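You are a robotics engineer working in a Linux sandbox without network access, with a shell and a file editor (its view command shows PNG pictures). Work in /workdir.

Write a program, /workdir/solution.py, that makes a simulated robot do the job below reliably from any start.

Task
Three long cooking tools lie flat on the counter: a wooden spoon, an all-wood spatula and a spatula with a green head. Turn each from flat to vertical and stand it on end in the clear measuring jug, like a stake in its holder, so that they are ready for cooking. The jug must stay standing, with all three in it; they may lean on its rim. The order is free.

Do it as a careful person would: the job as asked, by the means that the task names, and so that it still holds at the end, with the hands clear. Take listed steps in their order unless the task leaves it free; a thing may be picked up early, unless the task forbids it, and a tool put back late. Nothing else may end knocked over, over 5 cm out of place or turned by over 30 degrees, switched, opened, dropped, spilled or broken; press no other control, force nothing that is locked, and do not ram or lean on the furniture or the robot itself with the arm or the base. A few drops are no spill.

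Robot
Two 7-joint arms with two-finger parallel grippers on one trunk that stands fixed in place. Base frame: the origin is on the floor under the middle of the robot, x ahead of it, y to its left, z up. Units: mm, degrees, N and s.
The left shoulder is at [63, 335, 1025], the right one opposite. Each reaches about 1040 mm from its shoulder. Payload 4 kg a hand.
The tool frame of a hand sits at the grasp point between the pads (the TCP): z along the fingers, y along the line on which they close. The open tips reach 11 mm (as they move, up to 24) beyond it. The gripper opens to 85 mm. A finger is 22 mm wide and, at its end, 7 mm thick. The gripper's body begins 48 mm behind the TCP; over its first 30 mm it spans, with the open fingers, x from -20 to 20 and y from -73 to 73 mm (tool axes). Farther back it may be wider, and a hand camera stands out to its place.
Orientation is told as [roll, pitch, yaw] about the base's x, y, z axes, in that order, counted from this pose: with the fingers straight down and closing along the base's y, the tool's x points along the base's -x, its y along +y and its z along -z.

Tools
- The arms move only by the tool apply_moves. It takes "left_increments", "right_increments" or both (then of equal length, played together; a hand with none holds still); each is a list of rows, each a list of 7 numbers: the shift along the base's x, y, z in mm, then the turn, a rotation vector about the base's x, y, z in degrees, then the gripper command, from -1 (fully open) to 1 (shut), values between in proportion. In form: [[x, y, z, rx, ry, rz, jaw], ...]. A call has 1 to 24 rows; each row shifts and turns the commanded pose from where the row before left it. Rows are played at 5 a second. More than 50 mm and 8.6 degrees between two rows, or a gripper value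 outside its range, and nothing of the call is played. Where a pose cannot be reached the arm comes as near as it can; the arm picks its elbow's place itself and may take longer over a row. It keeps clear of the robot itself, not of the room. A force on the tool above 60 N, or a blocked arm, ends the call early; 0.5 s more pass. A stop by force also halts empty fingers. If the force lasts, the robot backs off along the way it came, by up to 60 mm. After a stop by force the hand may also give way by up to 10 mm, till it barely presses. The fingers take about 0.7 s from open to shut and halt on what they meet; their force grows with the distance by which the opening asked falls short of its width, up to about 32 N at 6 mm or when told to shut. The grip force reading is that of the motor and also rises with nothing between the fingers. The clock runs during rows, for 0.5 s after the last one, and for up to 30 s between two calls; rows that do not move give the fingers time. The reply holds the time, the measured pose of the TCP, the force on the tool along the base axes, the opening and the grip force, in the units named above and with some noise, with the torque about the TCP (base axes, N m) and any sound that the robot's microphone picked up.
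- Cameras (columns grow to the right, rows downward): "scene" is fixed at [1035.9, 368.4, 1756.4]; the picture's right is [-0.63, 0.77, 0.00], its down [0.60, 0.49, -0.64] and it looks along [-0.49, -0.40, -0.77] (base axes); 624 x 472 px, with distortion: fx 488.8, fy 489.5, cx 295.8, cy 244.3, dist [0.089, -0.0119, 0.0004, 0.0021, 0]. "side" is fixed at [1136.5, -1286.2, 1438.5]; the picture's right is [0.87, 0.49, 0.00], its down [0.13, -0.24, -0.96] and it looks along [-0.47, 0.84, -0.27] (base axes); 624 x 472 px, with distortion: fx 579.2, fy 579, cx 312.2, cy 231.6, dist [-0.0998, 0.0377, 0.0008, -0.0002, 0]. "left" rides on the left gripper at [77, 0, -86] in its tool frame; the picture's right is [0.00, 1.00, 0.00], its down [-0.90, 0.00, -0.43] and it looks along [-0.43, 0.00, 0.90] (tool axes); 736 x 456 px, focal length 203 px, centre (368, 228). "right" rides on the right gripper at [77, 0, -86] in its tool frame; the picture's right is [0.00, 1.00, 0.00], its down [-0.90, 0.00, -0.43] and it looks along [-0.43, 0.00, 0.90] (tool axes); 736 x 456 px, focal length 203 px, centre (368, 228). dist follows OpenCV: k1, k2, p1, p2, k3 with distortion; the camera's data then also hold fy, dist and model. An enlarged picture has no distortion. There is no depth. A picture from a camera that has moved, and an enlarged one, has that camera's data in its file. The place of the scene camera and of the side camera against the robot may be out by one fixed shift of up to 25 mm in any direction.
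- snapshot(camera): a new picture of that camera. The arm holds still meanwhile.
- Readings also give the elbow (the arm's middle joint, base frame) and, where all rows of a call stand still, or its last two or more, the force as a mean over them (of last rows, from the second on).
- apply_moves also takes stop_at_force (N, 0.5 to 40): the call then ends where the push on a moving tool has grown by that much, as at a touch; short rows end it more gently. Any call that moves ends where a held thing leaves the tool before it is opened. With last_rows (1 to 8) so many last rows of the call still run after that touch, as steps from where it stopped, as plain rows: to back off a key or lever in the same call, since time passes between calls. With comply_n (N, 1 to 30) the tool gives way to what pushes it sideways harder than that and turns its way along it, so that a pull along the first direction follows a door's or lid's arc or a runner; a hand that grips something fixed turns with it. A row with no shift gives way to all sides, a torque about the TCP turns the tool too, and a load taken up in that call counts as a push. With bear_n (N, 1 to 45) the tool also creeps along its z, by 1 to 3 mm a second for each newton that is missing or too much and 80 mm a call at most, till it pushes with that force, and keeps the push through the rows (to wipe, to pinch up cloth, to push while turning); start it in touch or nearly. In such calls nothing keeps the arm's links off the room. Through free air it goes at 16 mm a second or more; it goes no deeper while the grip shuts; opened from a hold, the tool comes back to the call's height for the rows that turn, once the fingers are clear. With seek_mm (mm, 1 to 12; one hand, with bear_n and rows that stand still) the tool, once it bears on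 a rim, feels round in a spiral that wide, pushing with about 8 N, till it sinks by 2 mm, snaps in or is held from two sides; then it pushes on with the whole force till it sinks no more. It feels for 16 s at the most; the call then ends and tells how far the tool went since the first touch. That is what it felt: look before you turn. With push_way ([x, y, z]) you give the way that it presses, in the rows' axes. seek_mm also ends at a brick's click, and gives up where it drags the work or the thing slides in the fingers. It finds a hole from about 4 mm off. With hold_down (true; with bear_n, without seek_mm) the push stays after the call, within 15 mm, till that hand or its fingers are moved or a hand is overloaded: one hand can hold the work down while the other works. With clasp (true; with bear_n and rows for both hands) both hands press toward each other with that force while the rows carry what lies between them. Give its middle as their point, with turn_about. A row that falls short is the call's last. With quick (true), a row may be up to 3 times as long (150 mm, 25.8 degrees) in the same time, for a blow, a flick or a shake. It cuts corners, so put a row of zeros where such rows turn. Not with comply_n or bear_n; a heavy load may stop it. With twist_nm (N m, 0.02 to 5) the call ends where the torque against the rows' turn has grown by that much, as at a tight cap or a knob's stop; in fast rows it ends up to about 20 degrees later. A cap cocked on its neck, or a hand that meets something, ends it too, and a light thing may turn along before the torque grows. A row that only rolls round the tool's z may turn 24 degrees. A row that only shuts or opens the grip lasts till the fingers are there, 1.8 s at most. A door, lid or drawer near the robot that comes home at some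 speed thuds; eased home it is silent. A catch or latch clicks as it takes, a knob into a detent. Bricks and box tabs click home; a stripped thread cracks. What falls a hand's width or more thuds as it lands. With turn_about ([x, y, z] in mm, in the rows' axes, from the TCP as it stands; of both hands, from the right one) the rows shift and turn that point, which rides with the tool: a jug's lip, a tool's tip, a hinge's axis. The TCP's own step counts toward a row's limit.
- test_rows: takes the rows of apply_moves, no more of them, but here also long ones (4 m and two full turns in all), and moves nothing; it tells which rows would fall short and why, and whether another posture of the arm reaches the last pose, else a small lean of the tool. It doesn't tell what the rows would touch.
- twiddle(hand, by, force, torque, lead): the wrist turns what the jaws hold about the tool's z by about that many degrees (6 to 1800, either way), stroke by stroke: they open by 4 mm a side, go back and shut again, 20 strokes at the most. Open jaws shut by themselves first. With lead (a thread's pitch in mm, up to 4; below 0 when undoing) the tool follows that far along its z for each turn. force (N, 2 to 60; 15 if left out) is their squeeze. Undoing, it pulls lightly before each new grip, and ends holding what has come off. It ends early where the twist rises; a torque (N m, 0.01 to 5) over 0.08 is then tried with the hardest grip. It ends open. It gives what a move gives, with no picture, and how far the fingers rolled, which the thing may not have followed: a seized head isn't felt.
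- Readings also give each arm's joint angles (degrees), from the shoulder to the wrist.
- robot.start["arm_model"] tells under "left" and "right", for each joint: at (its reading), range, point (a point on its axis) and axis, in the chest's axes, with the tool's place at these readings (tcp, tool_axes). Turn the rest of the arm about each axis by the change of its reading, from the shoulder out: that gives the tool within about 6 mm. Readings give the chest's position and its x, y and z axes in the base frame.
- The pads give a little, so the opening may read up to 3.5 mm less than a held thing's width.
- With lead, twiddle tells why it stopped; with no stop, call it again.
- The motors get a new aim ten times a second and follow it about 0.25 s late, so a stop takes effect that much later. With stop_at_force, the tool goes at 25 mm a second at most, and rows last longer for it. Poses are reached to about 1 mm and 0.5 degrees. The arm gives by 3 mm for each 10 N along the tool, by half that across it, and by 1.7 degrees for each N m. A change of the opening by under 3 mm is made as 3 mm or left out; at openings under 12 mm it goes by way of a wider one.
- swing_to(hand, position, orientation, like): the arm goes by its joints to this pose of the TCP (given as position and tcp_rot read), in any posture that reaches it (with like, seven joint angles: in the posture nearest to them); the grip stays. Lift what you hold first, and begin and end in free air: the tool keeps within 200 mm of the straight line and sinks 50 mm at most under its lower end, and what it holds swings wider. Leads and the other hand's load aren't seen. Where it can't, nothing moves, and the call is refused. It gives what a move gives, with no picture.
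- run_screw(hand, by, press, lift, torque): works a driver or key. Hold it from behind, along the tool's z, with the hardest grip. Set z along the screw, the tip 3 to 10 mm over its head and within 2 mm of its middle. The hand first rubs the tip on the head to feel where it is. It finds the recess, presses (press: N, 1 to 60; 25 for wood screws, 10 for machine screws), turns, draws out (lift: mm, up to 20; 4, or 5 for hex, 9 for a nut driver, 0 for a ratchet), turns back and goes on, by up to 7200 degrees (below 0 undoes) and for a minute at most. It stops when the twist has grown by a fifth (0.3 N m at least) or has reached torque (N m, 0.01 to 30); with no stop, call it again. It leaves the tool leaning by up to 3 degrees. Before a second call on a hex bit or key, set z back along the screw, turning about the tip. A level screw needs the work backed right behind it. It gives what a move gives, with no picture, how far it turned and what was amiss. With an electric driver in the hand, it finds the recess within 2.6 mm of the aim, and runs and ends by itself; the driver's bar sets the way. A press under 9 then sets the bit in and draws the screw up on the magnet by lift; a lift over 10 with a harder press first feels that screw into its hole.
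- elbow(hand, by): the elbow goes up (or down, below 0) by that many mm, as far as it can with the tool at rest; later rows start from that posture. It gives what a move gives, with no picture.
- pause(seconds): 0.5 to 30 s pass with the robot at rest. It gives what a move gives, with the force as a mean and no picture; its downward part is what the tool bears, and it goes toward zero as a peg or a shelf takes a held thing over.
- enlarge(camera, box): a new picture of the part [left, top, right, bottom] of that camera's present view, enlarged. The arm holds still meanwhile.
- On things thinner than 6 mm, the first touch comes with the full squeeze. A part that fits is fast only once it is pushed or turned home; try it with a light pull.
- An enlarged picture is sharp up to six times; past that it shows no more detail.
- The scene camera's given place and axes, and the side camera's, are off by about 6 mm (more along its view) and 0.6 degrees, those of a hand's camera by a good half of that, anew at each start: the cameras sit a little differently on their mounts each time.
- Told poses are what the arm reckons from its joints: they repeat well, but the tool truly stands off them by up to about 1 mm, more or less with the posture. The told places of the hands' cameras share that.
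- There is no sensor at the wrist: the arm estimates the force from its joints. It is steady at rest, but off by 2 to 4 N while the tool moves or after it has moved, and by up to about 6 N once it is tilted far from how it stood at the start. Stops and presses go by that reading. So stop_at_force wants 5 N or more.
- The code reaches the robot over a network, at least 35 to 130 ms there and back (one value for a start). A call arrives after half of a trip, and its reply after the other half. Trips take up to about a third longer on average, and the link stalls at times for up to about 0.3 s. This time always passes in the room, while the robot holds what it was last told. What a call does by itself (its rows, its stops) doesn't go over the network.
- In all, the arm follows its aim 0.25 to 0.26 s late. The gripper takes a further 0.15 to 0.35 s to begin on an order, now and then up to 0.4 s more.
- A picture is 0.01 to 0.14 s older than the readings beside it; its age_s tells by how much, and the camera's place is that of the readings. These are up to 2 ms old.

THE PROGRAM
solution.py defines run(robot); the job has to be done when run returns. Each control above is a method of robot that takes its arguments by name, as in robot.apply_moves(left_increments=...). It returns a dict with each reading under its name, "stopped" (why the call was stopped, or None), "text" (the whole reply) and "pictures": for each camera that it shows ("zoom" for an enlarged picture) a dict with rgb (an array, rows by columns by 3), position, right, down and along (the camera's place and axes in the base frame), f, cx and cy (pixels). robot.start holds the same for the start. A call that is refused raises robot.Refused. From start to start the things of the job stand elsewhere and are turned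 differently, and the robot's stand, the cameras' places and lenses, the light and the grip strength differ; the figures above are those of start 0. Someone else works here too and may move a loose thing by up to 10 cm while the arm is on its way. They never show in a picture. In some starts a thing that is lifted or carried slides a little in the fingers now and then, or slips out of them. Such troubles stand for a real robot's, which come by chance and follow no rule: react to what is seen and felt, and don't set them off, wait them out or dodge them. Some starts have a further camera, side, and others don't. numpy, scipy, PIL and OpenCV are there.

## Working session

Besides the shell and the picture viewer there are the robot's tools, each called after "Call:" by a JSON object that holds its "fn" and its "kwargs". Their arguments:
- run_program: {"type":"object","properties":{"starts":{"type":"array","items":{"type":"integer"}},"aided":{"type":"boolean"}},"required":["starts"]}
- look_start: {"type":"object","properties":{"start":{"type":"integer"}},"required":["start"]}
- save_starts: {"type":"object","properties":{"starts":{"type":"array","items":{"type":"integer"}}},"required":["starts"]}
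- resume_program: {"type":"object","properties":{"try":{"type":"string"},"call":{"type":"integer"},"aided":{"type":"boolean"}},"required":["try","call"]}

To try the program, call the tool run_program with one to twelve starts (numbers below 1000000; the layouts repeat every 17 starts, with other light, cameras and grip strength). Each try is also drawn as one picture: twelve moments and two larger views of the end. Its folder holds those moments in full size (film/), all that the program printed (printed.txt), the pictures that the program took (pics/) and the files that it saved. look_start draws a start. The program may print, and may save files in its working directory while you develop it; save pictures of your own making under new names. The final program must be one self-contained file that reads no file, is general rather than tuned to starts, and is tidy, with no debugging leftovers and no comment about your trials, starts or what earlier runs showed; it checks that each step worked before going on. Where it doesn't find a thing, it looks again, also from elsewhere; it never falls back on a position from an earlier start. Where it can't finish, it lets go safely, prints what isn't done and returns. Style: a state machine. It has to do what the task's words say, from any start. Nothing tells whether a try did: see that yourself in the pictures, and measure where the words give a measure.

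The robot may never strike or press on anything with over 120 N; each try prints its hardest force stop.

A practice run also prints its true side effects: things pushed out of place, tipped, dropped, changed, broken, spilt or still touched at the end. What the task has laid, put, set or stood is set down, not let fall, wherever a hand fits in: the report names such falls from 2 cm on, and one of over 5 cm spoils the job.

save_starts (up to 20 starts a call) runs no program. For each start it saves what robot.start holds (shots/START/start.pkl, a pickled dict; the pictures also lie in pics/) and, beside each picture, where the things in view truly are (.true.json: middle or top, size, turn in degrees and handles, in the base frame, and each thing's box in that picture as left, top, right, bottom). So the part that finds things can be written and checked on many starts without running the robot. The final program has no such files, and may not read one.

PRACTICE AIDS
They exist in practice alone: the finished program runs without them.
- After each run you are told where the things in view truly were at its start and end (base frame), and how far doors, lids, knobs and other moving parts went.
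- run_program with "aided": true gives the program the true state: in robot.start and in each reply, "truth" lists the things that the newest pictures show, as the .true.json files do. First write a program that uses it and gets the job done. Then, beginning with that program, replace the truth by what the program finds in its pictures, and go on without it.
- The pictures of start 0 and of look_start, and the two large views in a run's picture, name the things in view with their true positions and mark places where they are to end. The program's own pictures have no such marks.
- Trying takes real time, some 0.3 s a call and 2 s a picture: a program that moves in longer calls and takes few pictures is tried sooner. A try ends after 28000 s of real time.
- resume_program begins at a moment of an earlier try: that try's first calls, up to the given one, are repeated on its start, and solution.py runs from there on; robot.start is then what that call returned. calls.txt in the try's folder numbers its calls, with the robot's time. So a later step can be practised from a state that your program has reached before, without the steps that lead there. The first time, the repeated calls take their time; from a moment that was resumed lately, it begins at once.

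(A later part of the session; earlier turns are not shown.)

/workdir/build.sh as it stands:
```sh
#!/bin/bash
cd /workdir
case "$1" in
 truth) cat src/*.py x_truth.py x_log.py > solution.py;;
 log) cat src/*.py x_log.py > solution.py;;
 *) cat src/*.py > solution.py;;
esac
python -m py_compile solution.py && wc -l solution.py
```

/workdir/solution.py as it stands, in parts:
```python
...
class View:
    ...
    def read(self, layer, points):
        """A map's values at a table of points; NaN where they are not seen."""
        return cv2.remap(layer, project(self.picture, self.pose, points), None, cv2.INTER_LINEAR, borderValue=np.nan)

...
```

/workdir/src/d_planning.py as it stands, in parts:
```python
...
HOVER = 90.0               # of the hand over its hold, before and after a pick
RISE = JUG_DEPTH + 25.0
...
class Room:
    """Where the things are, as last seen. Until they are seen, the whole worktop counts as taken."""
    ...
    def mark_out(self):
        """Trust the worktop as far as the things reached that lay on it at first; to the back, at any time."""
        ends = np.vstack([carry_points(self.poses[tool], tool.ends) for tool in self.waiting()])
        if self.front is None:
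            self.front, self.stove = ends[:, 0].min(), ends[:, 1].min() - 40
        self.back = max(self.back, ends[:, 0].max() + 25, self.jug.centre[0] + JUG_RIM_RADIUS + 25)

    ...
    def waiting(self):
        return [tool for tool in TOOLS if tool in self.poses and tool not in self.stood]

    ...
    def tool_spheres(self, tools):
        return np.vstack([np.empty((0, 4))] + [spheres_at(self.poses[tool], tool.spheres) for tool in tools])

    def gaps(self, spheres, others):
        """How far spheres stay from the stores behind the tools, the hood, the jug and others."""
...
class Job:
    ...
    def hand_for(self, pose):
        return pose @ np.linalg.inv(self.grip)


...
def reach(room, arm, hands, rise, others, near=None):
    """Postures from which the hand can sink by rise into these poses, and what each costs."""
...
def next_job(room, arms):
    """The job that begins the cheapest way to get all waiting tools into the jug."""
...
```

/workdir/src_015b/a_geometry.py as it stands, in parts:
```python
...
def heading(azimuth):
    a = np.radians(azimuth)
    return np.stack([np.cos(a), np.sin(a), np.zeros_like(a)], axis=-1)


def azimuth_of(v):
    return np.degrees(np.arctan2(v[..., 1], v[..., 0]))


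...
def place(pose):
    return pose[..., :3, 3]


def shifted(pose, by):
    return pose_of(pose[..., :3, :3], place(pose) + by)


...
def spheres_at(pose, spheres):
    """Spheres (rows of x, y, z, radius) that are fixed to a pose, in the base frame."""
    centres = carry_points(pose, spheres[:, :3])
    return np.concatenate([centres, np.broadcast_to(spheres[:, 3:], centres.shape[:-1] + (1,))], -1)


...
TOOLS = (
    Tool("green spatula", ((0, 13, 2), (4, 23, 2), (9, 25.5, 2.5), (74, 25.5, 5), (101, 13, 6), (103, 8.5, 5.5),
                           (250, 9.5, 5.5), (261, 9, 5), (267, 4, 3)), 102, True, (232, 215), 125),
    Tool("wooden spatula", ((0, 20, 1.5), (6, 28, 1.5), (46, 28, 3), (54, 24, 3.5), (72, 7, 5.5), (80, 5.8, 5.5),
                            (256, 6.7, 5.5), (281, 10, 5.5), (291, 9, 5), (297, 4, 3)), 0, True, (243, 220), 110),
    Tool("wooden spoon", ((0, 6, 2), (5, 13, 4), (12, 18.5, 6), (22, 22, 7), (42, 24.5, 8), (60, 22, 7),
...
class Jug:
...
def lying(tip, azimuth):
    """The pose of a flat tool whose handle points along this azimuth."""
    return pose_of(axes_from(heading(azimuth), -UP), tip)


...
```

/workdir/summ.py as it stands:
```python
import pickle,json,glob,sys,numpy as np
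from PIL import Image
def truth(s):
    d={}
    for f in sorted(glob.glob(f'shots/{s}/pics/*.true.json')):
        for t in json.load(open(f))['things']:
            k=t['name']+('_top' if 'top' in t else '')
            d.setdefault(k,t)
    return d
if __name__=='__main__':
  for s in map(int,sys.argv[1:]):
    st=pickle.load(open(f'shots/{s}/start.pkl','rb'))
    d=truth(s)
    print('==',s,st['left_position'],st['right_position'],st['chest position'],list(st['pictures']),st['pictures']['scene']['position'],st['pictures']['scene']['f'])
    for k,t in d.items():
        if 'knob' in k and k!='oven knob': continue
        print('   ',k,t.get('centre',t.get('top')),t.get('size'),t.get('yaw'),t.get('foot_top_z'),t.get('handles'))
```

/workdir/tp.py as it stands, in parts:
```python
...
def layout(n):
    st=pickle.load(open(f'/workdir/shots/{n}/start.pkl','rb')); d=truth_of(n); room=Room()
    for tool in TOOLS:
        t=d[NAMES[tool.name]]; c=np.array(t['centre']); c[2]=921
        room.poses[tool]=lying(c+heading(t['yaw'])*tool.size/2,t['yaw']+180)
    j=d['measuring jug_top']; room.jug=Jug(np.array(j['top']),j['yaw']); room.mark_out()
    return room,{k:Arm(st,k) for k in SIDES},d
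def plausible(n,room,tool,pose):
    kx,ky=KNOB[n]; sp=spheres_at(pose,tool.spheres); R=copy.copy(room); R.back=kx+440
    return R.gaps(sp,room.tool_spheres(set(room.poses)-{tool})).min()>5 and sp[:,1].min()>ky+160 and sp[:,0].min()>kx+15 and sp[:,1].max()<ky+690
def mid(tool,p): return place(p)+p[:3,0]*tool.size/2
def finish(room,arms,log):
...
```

```bash
cd /workdir; sleep 45; cat /tmp/c0.txt; cat > t20.py <<'E'
"""planner on made-up layouts: tools shuffled between the rows, turned end for end, jug moved and turned"""
from tp import *
part=int(sys.argv[1]); bad=[]; tot=0; worst=[]
for n in range(part,17,2):
    room0,arms,d=layout(n); rng=np.random.default_rng(500+n)
    for k in range(int(sys.argv[2])):
        for _ in range(500):
            R=Room(); order=rng.permutation(3)
            R.jug=Jug(room0.jug.centre+np.append(rng.uniform(-40,40,2),0),rng.uniform(0,360))
            for tool,o in zip(TOOLS,order):
                p=room0.poses[TOOLS[o]]; c=mid(TOOLS[o],p)+np.append(rng.uniform(-25,25,2),0)
                az=azimuth_of(p[:3,0])+rng.uniform(-15,15)+180*rng.integers(2)
                R.poses[tool]=lying(c-heading(az)*tool.size/2,az)
            R.mark_out()
            if all(plausible(n,R,t,R.poses[t]) and R.gaps(spheres_at(R.poses[t],t.spheres),R.tool_spheres(set(TOOLS)-{t})).min()>18 for t in TOOLS): break
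        else: continue
        tot+=1; R0=copy.deepcopy(R); log=[]; ok=finish(R,arms,log)
        print(n,ok,[(j.side[0],round(float(j.cost),1),'' if j.into_jug else 'T') for j in log],flush=True)
        if not ok: bad.append((n,R0)); print('   BAD back',round(R.back),'jug',R.jug.centre[:2],round(R.jug.handle),[(t.name,mid(t,R.poses[t])[:2].round(),round(azimuth_of(R.poses[t][:3,0]))) for t in R.waiting()])
print('bad',len(bad),'of',tot)
E
(timeout 500 python t20.py 0 3 > /tmp/c0.txt 2>&1 &) ; timeout 500 python t20.py 1 3 > /tmp/c1.txt 2>&1; sleep 25; cat /tmp/c0.txt /tmp/c1.txt
```

```text
bad 0 of 54 turns 9 s 343
0 True [('r', 0.8, ''), ('l', 11.7, 'T'), ('r', 3.3, 'T'), ('r', 1.2, ''), ('r', 9.4, 'T'), ('l', 4.3, '')]
0 True [('r', 0.8, ''), ('l', 0.5, ''), ('r', 10.2, 'T'), ('l', 3.7, 'T'), ('l', 0.3, '')]
0 True [('l', 0.1, ''), ('r', 0.9, ''), ('r', 10.1, 'T'), ('l', 8.1, '')]
2 True [('l', 3.0, ''), ('r', 1.0, ''), ('r', 3.8, '')]
2 True [('r', 0.7, ''), ('l', 1.1, 'T'), ('l', 0.7, ''), ('r', 6.5, 'T'), ('l', 4.7, '')]
2 True [('r', 4.7, ''), ('r', 2.1, 'T'), ('r', 0.2, ''), ('l', 0.8, '')]
4 True [('l', 0.3, ''), ('r', 4.8, 'T'), ('l', 2.1, ''), ('r', 8.3, 'T'), ('r', 6.6, 'T'), ('r', 2.3, '')]
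4 True [('l', 1.2, ''), ('l', 6.2, ''), ('l', 7.3, 'T'), ('r', 4.2, '')]
4 True [('l', 0.6, ''), ('r', 0.4, ''), ('r', 1.0, '')]
6 True [('l', 4.4, ''), ('r', 0.1, ''), ('r', 5.0, '')]
6 True [('l', 3.6, ''), ('r', 13.7, 'T'), ('r', 26.8, ''), ('r', 2.6, 'T'), ('r', 0.3, '')]
6 True [('r', 0.9, ''), ('r', 0.3, ''), ('r', 5.6, 'T'), ('r', 1.5, '')]
8 True [('l', 1.6, ''), ('r', 1.2, ''), ('r', 4.7, '')]
8 True [('r', 5.9, ''), ('l', 2.0, ''), ('r', 4.2, '')]
8 True [('l', 0.1, ''), ('r', 0.8, ''), ('r', 2.2, 'T'), ('r', 0.3, '')]
10 True [('r', 1.6, ''), ('r', 4.8, ''), ('l', 2.8, 'T'), ('r', 1.2, '')]
10 True [('l', 0.3, ''), ('r', 5.8, 'T'), ('l', 2.8, ''), ('l', 4.1, 'T'), ('r', 2.5, '')]
10 True [('l', 0.1, ''), ('l', 8.3, 'T'), ('r', 3.7, ''), ('r', 6.2, 'T'), ('l', 3.8, '')]
12 True [('r', 0.7, ''), ('r', 4.3, ''), ('l', 0.4, '')]
12 True [('r', 3.2, 'T'), ('r', 0.2, ''), ('r', 1.3, ''), ('l', 4.0, '')]
12 True [('r', 2.7, ''), ('r', 1.1, ''), ('r', 0.3, '')]
14 True [('l', 2.1, ''), ('r', 1.2, ''), ('r', 6.0, 'T'), ('l', 3.8, '')]
14 True [('l', 2.8, ''), ('r', 1.0, ''), ('r', 3.4, '')]
14 True [('l', 0.7, ''), ('r', 0.3, ''), ('r', 1.3, '')]
16 True [('l', 1.7, ''), ('r', 0.9, ''), ('r', 0.2, '')]
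16 True [('l', 3.7, ''), ('r', 1.1, ''), ('r', 1.6, '')]
16 True [('l', 2.6, ''), ('r', 4.0, ''), ('r', 2.5, '')]
bad 0 of 27
1 True [('r', 0.8, ''), ('r', 0.2, ''), ('r', 0.3, '')]
1 True [('r', 0.7, ''), ('r', 0.4, ''), ('r', 4.4, 'T'), ('l', 1.9, '')]
1 True [('l', 2.2, ''), ('r', 4.2, ''), ('r', 0.3, '')]
3 True [('l', 0.1, ''), ('r', 3.5, ''), ('r', 2.1, 'T'), ('r', 1.2, '')]
3 True [('l', 4.0, ''), ('r', 0.4, ''), ('r', 0.4, '')]
3 True [('r', 0.6, ''), ('r', 3.0, 'T'), ('l', 0.5, ''), ('l', 0.6, '')]
5 True [('l', 1.0, ''), ('r', 5.0, ''), ('r', 1.8, 'T'), ('r', 0.3, '')]
5 True [('r', 4.6, ''), ('r', 3.1, 'T'), ('r', 0.6, ''), ('r', 5.3, 'T'), ('r', 0.9, '')]
5 True [('r', 0.8, ''), ('r', 1.2, ''), ('r', 4.1, 'T'), ('r', 0.4, '')]
7 True [('r', 0.6, ''), ('r', 0.2, ''), ('l', 0.2, '')]
7 True [('r', 4.2, 'T'), ('r', 1.4, ''), ('r', 2.5, ''), ('r', 2.9, 'T'), ('r', 0.3, '')]
7 True [('r', 0.1, ''), ('r', 4.0, ''), ('l', 0.3, '')]
9 True [('l', 2.9, 'T'), ('l', 0.1, ''), ('l', 1.1, ''), ('r', 3.9, 'T'), ('r', 1.0, '')]
9 True [('l', 0.1, ''), ('l', 3.0, 'T'), ('l', 0.3, ''), ('r', 5.6, 'T'), ('l', 2.9, '')]
9 True [('l', 2.6, 'T'), ('l', 0.1, ''), ('l', 2.4, 'T'), ('l', 0.3, ''), ('r', 4.8, '')]
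11 True [('l', 3.4, 'T'), ('l', 2.6, ''), ('r', 0.9, ''), ('r', 7.6, 'T'), ('l', 5.3, '')]
11 True [('r', 0.7, ''), ('l', 3.5, ''), ('r', 9.9, 'T'), ('l', 5.9, '')]
11 True [('r', 1.4, ''), ('l', 2.8, ''), ('l', 5.2, '')]
13 True [('l', 0.1, ''), ('r', 5.2, 'T'), ('l', 2.8, ''), ('r', 6.9, 'T'), ('r', 4.0, '')]
13 True [('r', 2.1, ''), ('r', 3.9, 'T'), ('l', 0.4, ''), ('r', 9.8, 'T'), ('l', 4.6, '')]
13 True [('l', 0.1, ''), ('r', 0.5, ''), ('r', 8.9, 'T'), ('r', 2.5, '')]
15 True [('r', 3.0, ''), ('r', 6.6, ''), ('r', 1.2, 'T'), ('r', 0.3, '')]
15 True [('r', 3.2, ''), ('r', 0.5, ''), ('r', 1.7, 'T'), ('r', 0.7, '')]
15 True [('l', 2.8, 'T'), ('l', 0.8, ''), ('r', 4.2, ''), ('r', 2.7, '')]
bad 0 of 24
```

```bash
cd /workdir; cat > t21.py <<'E'
from tp import *
def made(n,kk):
    room0,arms,d=layout(n); rng=np.random.default_rng(500+n)
    for k in range(kk+1):
        for _ in range(500):
            R=Room(); order=rng.permutation(3)
            R.jug=Jug(room0.jug.centre+np.append(rng.uniform(-40,40,2),0),rng.uniform(0,360))
            for tool,o in zip(TOOLS,order):
                p=room0.poses[TOOLS[o]]; c=mid(TOOLS[o],p)+np.append(rng.uniform(-25,25,2),0)
                az=azimuth_of(p[:3,0])+rng.uniform(-15,15)+180*rng.integers(2)
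                R.poses[tool]=lying(c-heading(az)*tool.size/2,az)
            R.mark_out()
            if all(plausible(n,R,t,R.poses[t]) and R.gaps(spheres_at(R.poses[t],t.spheres),R.tool_spheres(set(TOOLS)-{t})).min()>18 for t in TOOLS): break
    return R,arms
if __name__=='__main__':
  for a in sys.argv[1:]:
    n,k=map(int,a.split(':')); room,arms=made(n,k)
    print(n,'jug',room.jug.centre.round(),round(room.jug.handle),room.front,room.back,room.stove)
    while room.waiting():
        print([(t.name,mid(t,room.poses[t])[:2].round().tolist(),round(azimuth_of(room.poses[t][:3,0]))) for t in room.waiting()])
        room.mark_out(); job=next_job(room,arms); arm=arms[job.side]
        h=job.hand_for(room.poses[job.tool]); o=room.tool_spheres(set(room.poses)-{job.tool})
        p,c=reach(room,arm,h[None],HOVER,o)
        g=shifted(job.goal,room.jug.centre if job.into_jug else 0)
        q,c2=reach(room,arm,job.hand_for(g)[None],RISE if job.into_jug else HOVER,room.tool_spheres(room.stood))
        print('  ',job.tool.name,job.side,job.into_jug,round(job.cost,1),place(h).round(),p[0].round(),c.round(1),q[0].round(),c2.round(1),round(azimuth_of(g[:3,0])))
        if job.into_jug: room.poses[job.tool]=g; room.stood.append(job.tool)
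        else: room.poses[job.tool]=job.goal; room.turned.append(job.tool)
E
python t21.py 6:1 0:2
```

```text
6 jug [656. 158. 919.] 142 578.0315778996984 935.8775552010593 -250.3265544899738
[('green spatula', [758.0, 65.0], -171), ('wooden spatula', [764.0, -187.0], -9), ('wooden spoon', [723.0, -54.0], -14)]
   green spatula left True 3.6 [648.  47. 942.] [ 33.  33.  -3.  71.  27.  56. 124.] [3.4] [ 20.  21.  -6.  48.  22.  65. -25.] [0.] 0
[('wooden spatula', [764.0, -187.0], -9), ('wooden spoon', [723.0, -54.0], -14)]
   wooden spatula right False 13.7 [ 711. -178.  941.] [ 15.  47.   0.  40.   4.  85. -24.] [0.] [ 22.  41.  -0.  50.   5.  80. -32.] [0.] -9
[('wooden spatula', [714.0, -127.0], -9), ('wooden spoon', [723.0, -54.0], -14)]
   wooden spoon right True 26.8 [810. -75. 942.] [ 25.  62.  -1.  13.  18.  83. -38.] [0.6] [ 54.  44.  -2.  60. -64. -62.  65.] [4.9] 0
[('wooden spatula', [714.0, -127.0], -9)]
   wooden spatula right False 2.6 [ 661. -118.  941.] [ 22.  41.  -0.  50.   5.  80. -32.] [0.] [ 14.  44.   0.  44. -10.  93.  97.] [0.] 111
[('wooden spatula', [613.0, -84.0], 111)]
   wooden spatula right True 0.3 [578.   7. 941.] [ 38.  49.   0.  34.   9. 100.  75.] [0.2] [ 30.  12.  -4. 100.  28. -24. -25.] [0.] -135
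0 jug [727. 194. 919.] 299 570.8725902247052 961.2672765140424 -246.20056021525377
[('green spatula', [805.0, -71.0], 9), ('wooden spatula', [773.0, 38.0], -172), ('wooden spoon', [719.0, -188.0], -173)]
   wooden spatula left True 0.1 [672.  24. 942.] [ 32.  43.  -1.  49.  14.  73. 137.] [0.] [ 19.  28.  -8.  44.  43.  62. -44.] [0.1] 15
[('green spatula', [805.0, -71.0], 9), ('wooden spoon', [719.0, -188.0], -173)]
   wooden spoon right True 0.9 [ 612. -201.  942.] [ -4.  25. -29.  84.  20.  55. 158.] [0.7] [ 47.  36.  -8.  41.  61.  57. -73.] [0.2] -90
[('green spatula', [805.0, -71.0], 9)]
   green spatula right False 10.1 [773. -76. 942.] [ 22.  44.  -1.  51.   9.  56. -16.] [0.] [  7.  59.   0.  19. -31. 101.  87.] [0.4] 99
[('green spatula', [695.0, -64.0], 99)]
   green spatula left True 8.1 [678.  37. 941.] [  21.   56.    0.   19.   -9.   99. -123.] [3.8] [-12.   6.  -1. 109.  64. -47. -54.] [0.3] 150
```

```bash
cd /workdir; ls runs/016_start132; for d in runs/01[1-6]_start*; do echo -n "${d:5} "; grep STANDS $d/trace.txt | tail -3 | awk '{printf "%s%s %s | ", substr($2,1,1),substr($3,1,3), $NF}'; echo; done
```

```text
calls.txt
film
film.png
log.pkl
pics
printed.txt
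solution.py
trace.txt
011_start37 gspa 11.0 | wspo 16.0 | wspa 24.0 | 
011_start38 gspa 5.0 | wspa 10.0 | wspo 17.0 | 
011_start39 gspa 12.0 | wspa 14.0 | wspo 16.0 | 
011_start42 gspa 11.0 | wspa 11.0 | wspo 17.0 | 
012_start34 gspa 12.0 | wspa 13.0 | wspo 15.0 | 
012_start35 gspa 9.0 | wspa 9.0 | wspo 16.0 | 
012_start36 gspa 9.0 | wspa 12.0 | wspo 16.0 | 
012_start40 gspa 7.0 | wspa 12.0 | wspo 15.0 | 
012_start41 gspa 12.0 | wspa 12.0 | wspo 15.0 | 
012_start43 gspa 10.0 | wspa 11.0 | wspo 16.0 | 
012_start44 gspa 9.0 | wspa 13.0 | wspo 15.0 | 
012_start45 gspa 8.0 | wspa 12.0 | wspo 16.0 | 
012_start46 gspa 11.0 | wspo 14.0 | wspa 14.0 | 
012_start47 wspa 13.0 | gspa 13.0 | wspo 17.0 | 
012_start48 gspa 9.0 | wspa 14.0 | wspo 15.0 | 
012_start49 gspa 10.0 | wspo 16.0 | wspa 14.0 | 
013_start47 gspa 27.0 | gspa 27.0 | wspo 27.0 | 
013_start50 gspa 12.0 | wspa 13.0 | wspo 15.0 | 
013_start52 wspa 15.0 | wspo 14.0 | gspa 12.0 | 
013_start53 wspa 14.0 | wspo 14.0 | gspa 13.0 | 
013_start54 wspa 14.0 | gspa 11.0 | wspo 16.0 | 
013_start55 gspa 10.0 | wspa 12.0 | wspo 16.0 | 
013_start57 gspa 9.0 | wspa 14.0 | wspo 16.0 | 
013_start59 gspa 9.0 | wspa 14.0 | wspo 14.0 | 
013_start60 gspa 11.0 | wspo 19.0 | wspa 10.0 | 
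013_start64 wspa 17.0 | gspa 10.0 | wspo 15.0 | 
013_start66 gspa 9.0 | wspa 20.0 | wspo 17.0 | 
013_start67 gspa 12.0 | wspa 10.0 | wspo 15.0 | 
014_start15 wspa 12.0 | wspo 15.0 | gspa 10.0 | 
014_start30 wspa 9.0 | gspa 17.0 | wspo 27.0 | 
014_start6 wspa 12.0 | wspo 14.0 | gspa 10.0 | 
014_start9 wspo 14.0 | wspa 8.0 | gspa 10.0 | 
015_start68 wspa 12.0 | gspa 14.0 | wspo 15.0 | 
015_start69 wspa 12.0 | gspa 10.0 | wspo 14.0 | 
015_start70 wspo 15.0 | gspa 11.0 | wspa 12.0 | 
015_start71 wspo 18.0 | gspa 19.0 | wspa 10.0 | 
015_start74 wspa 15.0 | gspa 9.0 | wspo 15.0 | 
015_start76 wspo 15.0 | wspa 10.0 | gspa 7.0 | 
015_start77 wspo 15.0 | wspa 20.0 | gspa 7.0 | 
015_start79 wspa 11.0 | wspo 17.0 | gspa 10.0 | 
015_start81 wspa 14.0 | gspa 9.0 | wspo 16.0 | 
015_start83 wspa 11.0 | wspo 15.0 | gspa 10.0 | 
015_start84 wspa 14.0 | wspo 15.0 | gspa 13.0 | 
015_start98 gspa 15.0 | wspa 7.0 | wspo 14.0 | 
016_start100 wspa 13.0 | wspo 16.0 | gspa 13.0 | 
016_start108 wspa 11.0 | wspo 16.0 | gspa 10.0 | 
016_start111 wspo 15.0 | wspa 11.0 | gspa 11.0 | 
016_start115 wspa 12.0 | gspa 10.0 | wspo 15.0 | 
016_start117 wspa 12.0 | wspo 15.0 | gspa 11.0 | 
016_start125 wspa 13.0 | gspa 6.0 | wspo 15.0 | 
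016_start128 wspo 16.0 | wspa 11.0 | gspa 10.0 | 
016_start132 wspa 12.0 | wspo 18.0 | gspa 9.0 | 
```

```bash
cd /workdir; ./build.sh; awk 'length>120{print FILENAME": "FNR": "length}' solution.py; python - <<'E'
import ast,re
s=open('/workdir/solution.py').read(); t=ast.parse(s)
names=set()
for n in ast.walk(t):
    if isinstance(n,(ast.FunctionDef,ast.ClassDef)): names.add(n.name)
    if isinstance(n,ast.Name) and isinstance(n.ctx,ast.Store): names.add(n.id)
    if isinstance(n,ast.Attribute) and isinstance(n.ctx,ast.Store): names.add(n.attr)
    if isinstance(n,ast.alias): names.add(n.asname or n.name)
print('once:',[n for n in names if len(re.findall(r'\b'+n+r'\b',s))<2])
print([l for l in s.splitlines() if re.search(r'open\(|pickle|truth|start \d|trial|debug|TODO',l)])
E
grep -n "print(" solution.py; md5sum solution.py
```

```text
1341 solution.py
once: []
[]
1039:                print(f"Setback in {state.__name__}: {setback}")
1215:        print("Not seen standing in the jug: " + ", ".join(missing) if missing else "All three tools stand in the jug.")
5e47fd8b28831a347980cb6aa574db9a  solution.py
```

Call:
{"fn": "run_program", "kwargs": {"starts": [1003,2007,3016,4020,5019,6024,7028,8031,9023,10027,11047,12051]}}

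```text
start 1003: the program ran to its end; ended at 266 s after 134 calls; force stops 0; side effects: none; picture: runs/017_start1003/film.png
truly, at the start (base frame, mm): wooden spoon middle [702.0, -208.0, 923.0], turned -176.0 degrees; measuring jug top [712.0, 219.0, 919.0], turned -155.0 degrees; wooden spatula middle [792.0, -60.0, 921.0], turned 0.0 degrees; silicone spatula middle [792.0, 50.0, 921.0], turned 0.0 degrees; measuring jug middle [699.0, 213.0, 987.0], turned -155.0 degrees; oven knob middle [505.0, -615.0, 837.0], turned to 0.0 degrees (shut 0.0, open 270.0); front left burner knob middle [505.0, -465.0, 837.0], turned to 0.0 degrees (shut 0.0, open 180.0); rear left burner knob middle [505.0, -385.0, 837.0], turned to 0.0 degrees (shut 0.0, open 180.0); burner grate middle [666.0, -518.0, 931.0], turned -9.0 degrees; front right burner knob middle [505.0, -815.0, 837.0], turned to 0.0 degrees (shut 0.0, open 180.0)
truly, at the end (base frame, mm): wooden spoon middle [694.0, 270.0, 1065.0], turned -76.0 degrees; measuring jug top [711.0, 221.0, 919.0], turned -156.0 degrees; wooden spatula middle [672.0, 187.0, 1064.0], turned 47.0 degrees; silicone spatula middle [763.0, 225.0, 1049.0], turned -179.0 degrees; measuring jug middle [698.0, 215.0, 987.0], turned -156.0 degrees
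truly, parts that move: oven knob turns from 0 (shut) to 270 (open) degrees: 0 at the start, 0 to 0 on the way, 0 at the end; front left burner knob turns from 0 (shut) to 180 (open) degrees: 0 at the start, 0 to 0 on the way, 0 at the end; rear left burner knob turns from 0 (shut) to 180 (open) degrees: 0 at the start, 0 to 0 on the way, 0 at the end; front right burner knob turns from 0 (shut) to 180 (open) degrees: 0 at the start, 0 to 0 on the way, 0 at the end; utensil drawer slides from 0 (shut) to 360 (open) mm: 0 at the start, 0 to 0 on the way, 0 at the end
All three tools stand in the jug.

start 2007: the program ran to its end; ended at 252 s after 127 calls; force stops 0; side effects: none; picture: runs/017_start2007/film.png
truly, at the start (base frame, mm): wooden spoon middle [628.0, -252.0, 923.0], turned 10.0 degrees; measuring jug top [615.0, 143.0, 919.0], turned 21.0 degrees; wooden spatula middle [612.0, -111.0, 921.0], turned 170.0 degrees; silicone spatula middle [587.0, 0.0, 921.0], turned 0.0 degrees; measuring jug middle [629.0, 148.0, 987.0], turned 21.0 degrees; rear left burner knob middle [405.0, -435.0, 837.0], turned to 0.0 degrees (shut 0.0, open 180.0); front left burner knob middle [405.0, -515.0, 837.0], turned to 0.0 degrees (shut 0.0, open 180.0); burner grate middle [566.0, -568.0, 931.0], turned -9.0 degrees
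truly, at the end (base frame, mm): wooden spoon middle [564.0, 156.0, 1065.0], turned -14.0 degrees; measuring jug top [615.0, 142.0, 919.0], turned 21.0 degrees; wooden spatula middle [650.0, 179.0, 1064.0], turned -136.0 degrees; silicone spatula middle [613.0, 92.0, 1050.0], turned 92.0 degrees; measuring jug middle [628.0, 147.0, 987.0], turned 21.0 degrees; oil pourer middle [824.0, -125.0, 1189.0], turned 12.0 degrees; oil pourer middle [835.0, -197.0, 1189.0], turned 12.0 degrees; olive oil bottle middle [824.0, -125.0, 1041.0], turned 12.0 degrees; canola oil bottle middle [835.0, -197.0, 1041.0], turned 12.0 degrees
truly, parts that move: rear left burner knob turns from 0 (shut) to 180 (open) degrees: 0 at the start, 0 to 0 on the way, 0 at the end; front left burner knob turns from 0 (shut) to 180 (open) degrees: 0 at the start, 0 to 0 on the way, 0 at the end; utensil drawer slides from 0 (shut) to 360 (open) mm: 0 at the start, 0 to 0 on the way, 0 at the end; oven knob turns from 0 (shut) to 270 (open) degrees: 0 at the start, 0 to 0 on the way, 0 at the end
All three tools stand in the jug.

start 3016: the program ran to its end; ended at 276 s after 138 calls; force stops 0; side effects: none; picture: runs/017_start3016/film.png
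truly, at the start (base frame, mm): wooden spoon middle [636.0, -220.0, 923.0], turned 0.0 degrees; measuring jug top [617.0, 126.0, 919.0], turned 76.0 degrees; wooden spatula middle [636.0, -110.0, 921.0], turned 0.0 degrees; silicone spatula middle [636.0, 0.0, 921.0], turned 0.0 degrees; measuring jug middle [620.0, 140.0, 987.0], turned 76.0 degrees; rear left burner knob middle [455.0, -435.0, 837.0], turned to 0.0 degrees (shut 0.0, open 180.0)
truly, at the end (base frame, mm): wooden spoon middle [619.0, 178.0, 1065.0], turned -88.0 degrees; measuring jug top [617.0, 126.0, 919.0], turned 77.0 degrees; wooden spatula middle [568.0, 113.0, 1064.0], turned 16.0 degrees; silicone spatula middle [666.0, 126.0, 1049.0], turned -180.0 degrees; measuring jug middle [620.0, 140.0, 987.0], turned 77.0 degrees; oil pourer middle [873.0, -125.0, 1189.0], turned 12.0 degrees; oil pourer middle [884.0, -197.0, 1189.0], turned 12.0 degrees
truly, parts that move: rear left burner knob turns from 0 (shut) to 180 (open) degrees: 0 at the start, 0 to 0 on the way, 0 at the end; utensil drawer slides from 0 (shut) to 360 (open) mm: 0 at the start, 0 to 0 on the way, 0 at the end; front left burner knob turns from 0 (shut) to 180 (open) degrees: 0 at the start, 0 to 0 on the way, 0 at the end
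All three tools stand in the jug.

start 4020: the program ran to its end; ended at 233 s after 123 calls; force stops 0; side effects: none; picture: runs/017_start4020/film.png
truly, at the start (base frame, mm): wooden spoon middle [685.0, -170.0, 923.0], turned 0.0 degrees; measuring jug top [795.0, 190.0, 919.0], turned 0.0 degrees; wooden spatula middle [685.0, -60.0, 921.0], turned 0.0 degrees; silicone spatula middle [658.0, 190.0, 921.0], turned -98.0 degrees; rear left burner knob middle [455.0, -385.0, 837.0], turned to 0.0 degrees (shut 0.0, open 180.0); front left burner knob middle [455.0, -465.0, 837.0], turned to 0.0 degrees (shut 0.0, open 180.0); burner grate middle [616.0, -518.0, 931.0], turned -9.0 degrees
truly, at the end (base frame, mm): wooden spoon middle [767.0, 236.0, 1065.0], turned -59.0 degrees; measuring jug top [793.0, 192.0, 919.0], turned 0.0 degrees; wooden spatula middle [766.0, 149.0, 1065.0], turned 62.0 degrees; silicone spatula middle [843.0, 194.0, 1050.0], turned 176.0 degrees; measuring jug middle [808.0, 192.0, 987.0], turned 0.0 degrees
truly, parts that move: rear left burner knob turns from 0 (shut) to 180 (open) degrees: 0 at the start, 0 to 0 on the way, 0 at the end; front left burner knob turns from 0 (shut) to 180 (open) degrees: 0 at the start, 0 to 0 on the way, 0 at the end; utensil drawer slides from 0 (shut) to 360 (open) mm: 0 at the start, 0 to 0 on the way, 0 at the end
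All three tools stand in the jug.

start 5019: the program ran to its end; ended at 377 s after 182 calls; force stops 0; side effects: none; picture: runs/017_start5019/film.png
truly, at the start (base frame, mm): wooden spoon middle [825.0, -139.0, 923.0], turned -3.0 degrees; measuring jug top [786.0, 214.0, 919.0], turned -4.0 degrees; wooden spatula middle [804.0, -60.0, 921.0], turned 0.0 degrees; silicone spatula middle [725.0, 88.0, 921.0], turned 2.0 degrees
truly, at the end (base frame, mm): wooden spoon middle [762.0, 259.0, 1064.0], turned -54.0 degrees; measuring jug top [786.0, 214.0, 919.0], turned -4.0 degrees; wooden spatula middle [761.0, 169.0, 1064.0], turned 61.0 degrees; silicone spatula middle [835.0, 223.0, 1050.0], turned -164.0 degrees; measuring jug middle [801.0, 213.0, 987.0], turned -4.0 degrees
truly, parts that move: utensil drawer slides from 0 (shut) to 360 (open) mm: 0 at the start, 0 to 0 on the way, 0 at the end; rear left burner knob turns from 0 (shut) to 180 (open) degrees: 0 at the start, 0 to 0 on the way, 0 at the end; front left burner knob turns from 0 (shut) to 180 (open) degrees: 0 at the start, 0 to 0 on the way, 0 at the end
Setback in grasp: the green spatula is not where it was
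Setback in carry: the tool slipped out of the fingers
All three tools stand in the jug.

start 6024: the program ran to its end; ended at 347 s after 168 calls; force stops 0; side effects: none; picture: runs/017_start6024/film.png
truly, at the start (base frame, mm): wooden spoon middle [761.0, -197.0, 923.0], turned 168.0 degrees; measuring jug top [665.0, 189.0, 919.0], turned 32.0 degrees; wooden spatula middle [716.0, -60.0, 921.0], turned 0.0 degrees; silicone spatula middle [735.0, 41.0, 921.0], turned -4.0 degrees; measuring jug middle [677.0, 197.0, 987.0], turned 32.0 degrees
truly, at the end (base frame, mm): wooden spoon middle [636.0, 235.0, 1065.0], turned -58.0 degrees; measuring jug top [663.0, 191.0, 919.0], turned 32.0 degrees; wooden spatula middle [649.0, 141.0, 1064.0], turned 73.0 degrees; silicone spatula middle [707.0, 214.0, 1049.0], turned -152.0 degrees; measuring jug middle [675.0, 199.0, 987.0], turned 32.0 degrees
truly, parts that move: utensil drawer slides from 0 (shut) to 360 (open) mm: 0 at the start, 0 to 0 on the way, 0 at the end; rear left burner knob turns from 0 (shut) to 180 (open) degrees: 0 at the start, 0 to 0 on the way, 0 at the end; front left burner knob turns from 0 (shut) to 180 (open) degrees: 0 at the start, 0 to 0 on the way, 0 at the end
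All three tools stand in the jug.

start 7028: the program ran to its end; ended at 264 s after 131 calls; force stops 0; side effects: none; picture: runs/017_start7028/film.png
truly, at the start (base frame, mm): wooden spoon middle [636.0, -220.0, 923.0], turned 0.0 degrees; measuring jug top [617.0, 126.0, 919.0], turned 76.0 degrees; wooden spatula middle [636.0, -110.0, 921.0], turned 0.0 degrees; silicone spatula middle [636.0, 0.0, 921.0], turned 0.0 degrees; measuring jug middle [620.0, 140.0, 987.0], turned 76.0 degrees; rear left burner knob middle [455.0, -435.0, 837.0], turned to 0.0 degrees (shut 0.0, open 180.0); front left burner knob middle [455.0, -515.0, 837.0], turned to 0.0 degrees (shut 0.0, open 180.0)
truly, at the end (base frame, mm): wooden spoon middle [654.0, 90.0, 1065.0], turned 133.0 degrees; measuring jug top [617.0, 126.0, 919.0], turned 77.0 degrees; wooden spatula middle [652.0, 164.0, 1065.0], turned -137.0 degrees; silicone spatula middle [570.0, 113.0, 1050.0], turned 15.0 degrees; measuring jug middle [620.0, 140.0, 987.0], turned 77.0 degrees; oil pourer middle [873.0, -125.0, 1189.0], turned 12.0 degrees
truly, parts that move: rear left burner knob turns from 0 (shut) to 180 (open) degrees: 0 at the start, 0 to 0 on the way, 0 at the end; front left burner knob turns from 0 (shut) to 180 (open) degrees: 0 at the start, 0 to 0 on the way, 0 at the end; utensil drawer slides from 0 (shut) to 360 (open) mm: 0 at the start, 0 to 0 on the way, 0 at the end
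All three tools stand in the jug.

start 8031: the program ran to its end; ended at 270 s after 141 calls; force stops 0; side effects: none; picture: runs/017_start8031/film.png
truly, at the start (base frame, mm): wooden spoon middle [636.0, -220.0, 923.0], turned 0.0 degrees; measuring jug top [617.0, 126.0, 919.0], turned 76.0 degrees; wooden spatula middle [636.0, -110.0, 921.0], turned 0.0 degrees; silicone spatula middle [636.0, 0.0, 921.0], turned 0.0 degrees; measuring jug middle [620.0, 140.0, 987.0], turned 76.0 degrees; rear left burner knob middle [455.0, -435.0, 837.0], turned to 0.0 degrees (shut 0.0, open 180.0); front left burner knob middle [455.0, -515.0, 837.0], turned to 0.0 degrees (shut 0.0, open 180.0)
truly, at the end (base frame, mm): wooden spoon middle [618.0, 178.0, 1065.0], turned -85.0 degrees; measuring jug top [617.0, 126.0, 919.0], turned 77.0 degrees; wooden spatula middle [572.0, 101.0, 1064.0], turned 33.0 degrees; silicone spatula middle [667.0, 129.0, 1050.0], turned 179.0 degrees; measuring jug middle [620.0, 140.0, 987.0], turned 77.0 degrees; oil pourer middle [873.0, -125.0, 1189.0], turned 12.0 degrees; oil pourer middle [884.0, -197.0, 1189.0], turned 12.0 degrees
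truly, parts that move: rear left burner knob turns from 0 (shut) to 180 (open) degrees: 0 at the start, 0 to 0 on the way, 0 at the end; front left burner knob turns from 0 (shut) to 180 (open) degrees: 0 at the start, 0 to 0 on the way, 0 at the end; utensil drawer slides from 0 (shut) to 360 (open) mm: 0 at the start, 0 to 0 on the way, 0 at the end
All three tools stand in the jug.

start 9023: the program ran to its end; ended at 376 s after 186 calls; force stops 0; side effects: none; picture: runs/017_start9023/film.png
truly, at the start (base frame, mm): wooden spoon middle [789.0, -208.0, 923.0], turned -3.0 degrees; measuring jug top [795.0, 196.0, 919.0], turned 177.0 degrees; wooden spatula middle [760.0, -91.0, 921.0], turned 0.0 degrees; silicone spatula middle [738.0, 34.0, 921.0], turned 176.0 degrees; rear left burner knob middle [505.0, -385.0, 837.0], turned to 0.0 degrees (shut 0.0, open 180.0); measuring jug middle [780.0, 197.0, 987.0], turned 177.0 degrees; front left burner knob middle [505.0, -465.0, 837.0], turned to 0.0 degrees (shut 0.0, open 180.0); burner grate middle [666.0, -518.0, 931.0], turned -9.0 degrees
truly, at the end (base frame, mm): wooden spoon middle [835.0, 166.0, 1065.0], turned 144.0 degrees; measuring jug top [795.0, 198.0, 919.0], turned 177.0 degrees; wooden spatula middle [756.0, 163.0, 1065.0], turned 37.0 degrees; silicone spatula middle [781.0, 245.0, 1050.0], turned -75.0 degrees; measuring jug middle [780.0, 198.0, 987.0], turned 177.0 degrees
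truly, parts that move: rear left burner knob turns from 0 (shut) to 180 (open) degrees: 0 at the start, 0 to 0 on the way, 0 at the end; front left burner knob turns from 0 (shut) to 180 (open) degrees: 0 at the start, 0 to 0 on the way, 0 at the end; utensil drawer slides from 0 (shut) to 360 (open) mm: 0 at the start, 0 to 0 on the way, 0 at the end
Setback in grasp: the wooden spatula is not where it was
All three tools stand in the jug.

start 10027: the program ran to its end; ended at 269 s after 136 calls; force stops 0; side effects: none; picture: runs/017_start10027/film.png
truly, at the start (base frame, mm): wooden spoon middle [746.0, -252.0, 923.0], turned -2.0 degrees; measuring jug top [817.0, 44.0, 919.0], turned 96.0 degrees; wooden spatula middle [710.0, -156.0, 921.0], turned 0.0 degrees; silicone spatula middle [616.0, 80.0, 921.0], turned 42.0 degrees; measuring jug middle [815.0, 59.0, 987.0], turned 96.0 degrees
truly, at the end (base frame, mm): wooden spoon middle [801.0, 93.0, 1064.0], turned -73.0 degrees; measuring jug top [817.0, 44.0, 919.0], turned 96.0 degrees; wooden spatula middle [773.0, 18.0, 1065.0], turned 32.0 degrees; silicone spatula middle [866.0, 44.0, 1049.0], turned -180.0 degrees
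truly, parts that move: rear left burner knob turns from 0 (shut) to 180 (open) degrees: 0 at the start, 0 to 0 on the way, 0 at the end; utensil drawer slides from 0 (shut) to 360 (open) mm: 0 at the start, 0 to 0 on the way, 0 at the end; front left burner knob turns from 0 (shut) to 180 (open) degrees: 0 at the start, 0 to 0 on the way, 0 at the end
All three tools stand in the jug.

start 11047: the program ran to its end; ended at 246 s after 129 calls; force stops 0; side effects: none; picture: runs/017_start11047/film.png
truly, at the start (base frame, mm): wooden spoon middle [746.0, -252.0, 923.0], turned -2.0 degrees; measuring jug top [817.0, 44.0, 919.0], turned 96.0 degrees; wooden spatula middle [710.0, -156.0, 921.0], turned 0.0 degrees; silicone spatula middle [616.0, 80.0, 921.0], turned 42.0 degrees; oven knob middle [455.0, -665.0, 837.0], turned to 0.0 degrees (shut 0.0, open 270.0); front left burner knob middle [455.0, -515.0, 837.0], turned to 0.0 degrees (shut 0.0, open 180.0); measuring jug middle [815.0, 59.0, 987.0], turned 96.0 degrees; burner grate middle [616.0, -568.0, 931.0], turned -9.0 degrees; rear left burner knob middle [455.0, -435.0, 837.0], turned to 0.0 degrees (shut 0.0, open 180.0)
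truly, at the end (base frame, mm): wooden spoon middle [848.0, 6.0, 1065.0], turned 137.0 degrees; measuring jug top [814.0, 47.0, 919.0], turned 101.0 degrees; wooden spatula middle [845.0, 85.0, 1058.0], turned -125.0 degrees; silicone spatula middle [768.0, 34.0, 1048.0], turned 28.0 degrees
truly, parts that move: oven knob turns from 0 (shut) to 270 (open) degrees: 0 at the start, 0 to 0 on the way, 0 at the end; front left burner knob turns from 0 (shut) to 180 (open) degrees: 0 at the start, 0 to 0 on the way, 0 at the end; rear left burner knob turns from 0 (shut) to 180 (open) degrees: 0 at the start, 0 to 0 on the way, 0 at the end; utensil drawer slides from 0 (shut) to 360 (open) mm: 0 at the start, 0 to 0 on the way, 0 at the end
All three tools stand in the jug.

start 12051: the program ran to its end; ended at 348 s after 176 calls; force stops 0; side effects: none; picture: runs/017_start12051/film.png
truly, at the start (base frame, mm): wooden spoon middle [644.0, -260.0, 923.0], turned -173.0 degrees; measuring jug top [721.0, 149.0, 919.0], turned -4.0 degrees; wooden spatula middle [673.0, -136.0, 921.0], turned -179.0 degrees; silicone spatula middle [642.0, 1.0, 921.0], turned -161.0 degrees; measuring jug middle [736.0, 148.0, 987.0], turned -4.0 degrees; oven knob middle [455.0, -665.0, 837.0], turned to 0.0 degrees (shut 0.0, open 270.0); front left burner knob middle [455.0, -515.0, 837.0], turned to 0.0 degrees (shut 0.0, open 180.0); rear left burner knob middle [455.0, -435.0, 837.0], turned to 0.0 degrees (shut 0.0, open 180.0); burner grate middle [616.0, -568.0, 931.0], turned -9.0 degrees; front right burner knob middle [455.0, -865.0, 837.0], turned to 0.0 degrees (shut 0.0, open 180.0)
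truly, at the end (base frame, mm): wooden spoon middle [665.0, 124.0, 1064.0], turned 17.0 degrees; measuring jug top [717.0, 144.0, 919.0], turned 1.0 degrees; wooden spatula middle [709.0, 94.0, 1065.0], turned 72.0 degrees; silicone spatula middle [760.0, 168.0, 1049.0], turned -148.0 degrees; measuring jug middle [731.0, 145.0, 987.0], turned 1.0 degrees; oil pourer middle [891.0, -125.0, 1189.0], turned 12.0 degrees; oil pourer middle [902.0, -197.0, 1189.0], turned 12.0 degrees
truly, parts that move: oven knob turns from 0 (shut) to 270 (open) degrees: 0 at the start, 0 to 0 on the way, 0 at the end; front left burner knob turns from 0 (shut) to 180 (open) degrees: 0 at the start, 0 to 0 on the way, 0 at the end; rear left burner knob turns from 0 (shut) to 180 (open) degrees: 0 at the start, 0 to 0 on the way, 0 at the end; front right burner knob turns from 0 (shut) to 180 (open) degrees: 0 at the start, 0 to 0 on the way, 0 at the end; utensil drawer slides from 0 (shut) to 360 (open) mm: 0 at the start, 0 to 0 on the way, 0 at the end
All three tools stand in the jug.
```

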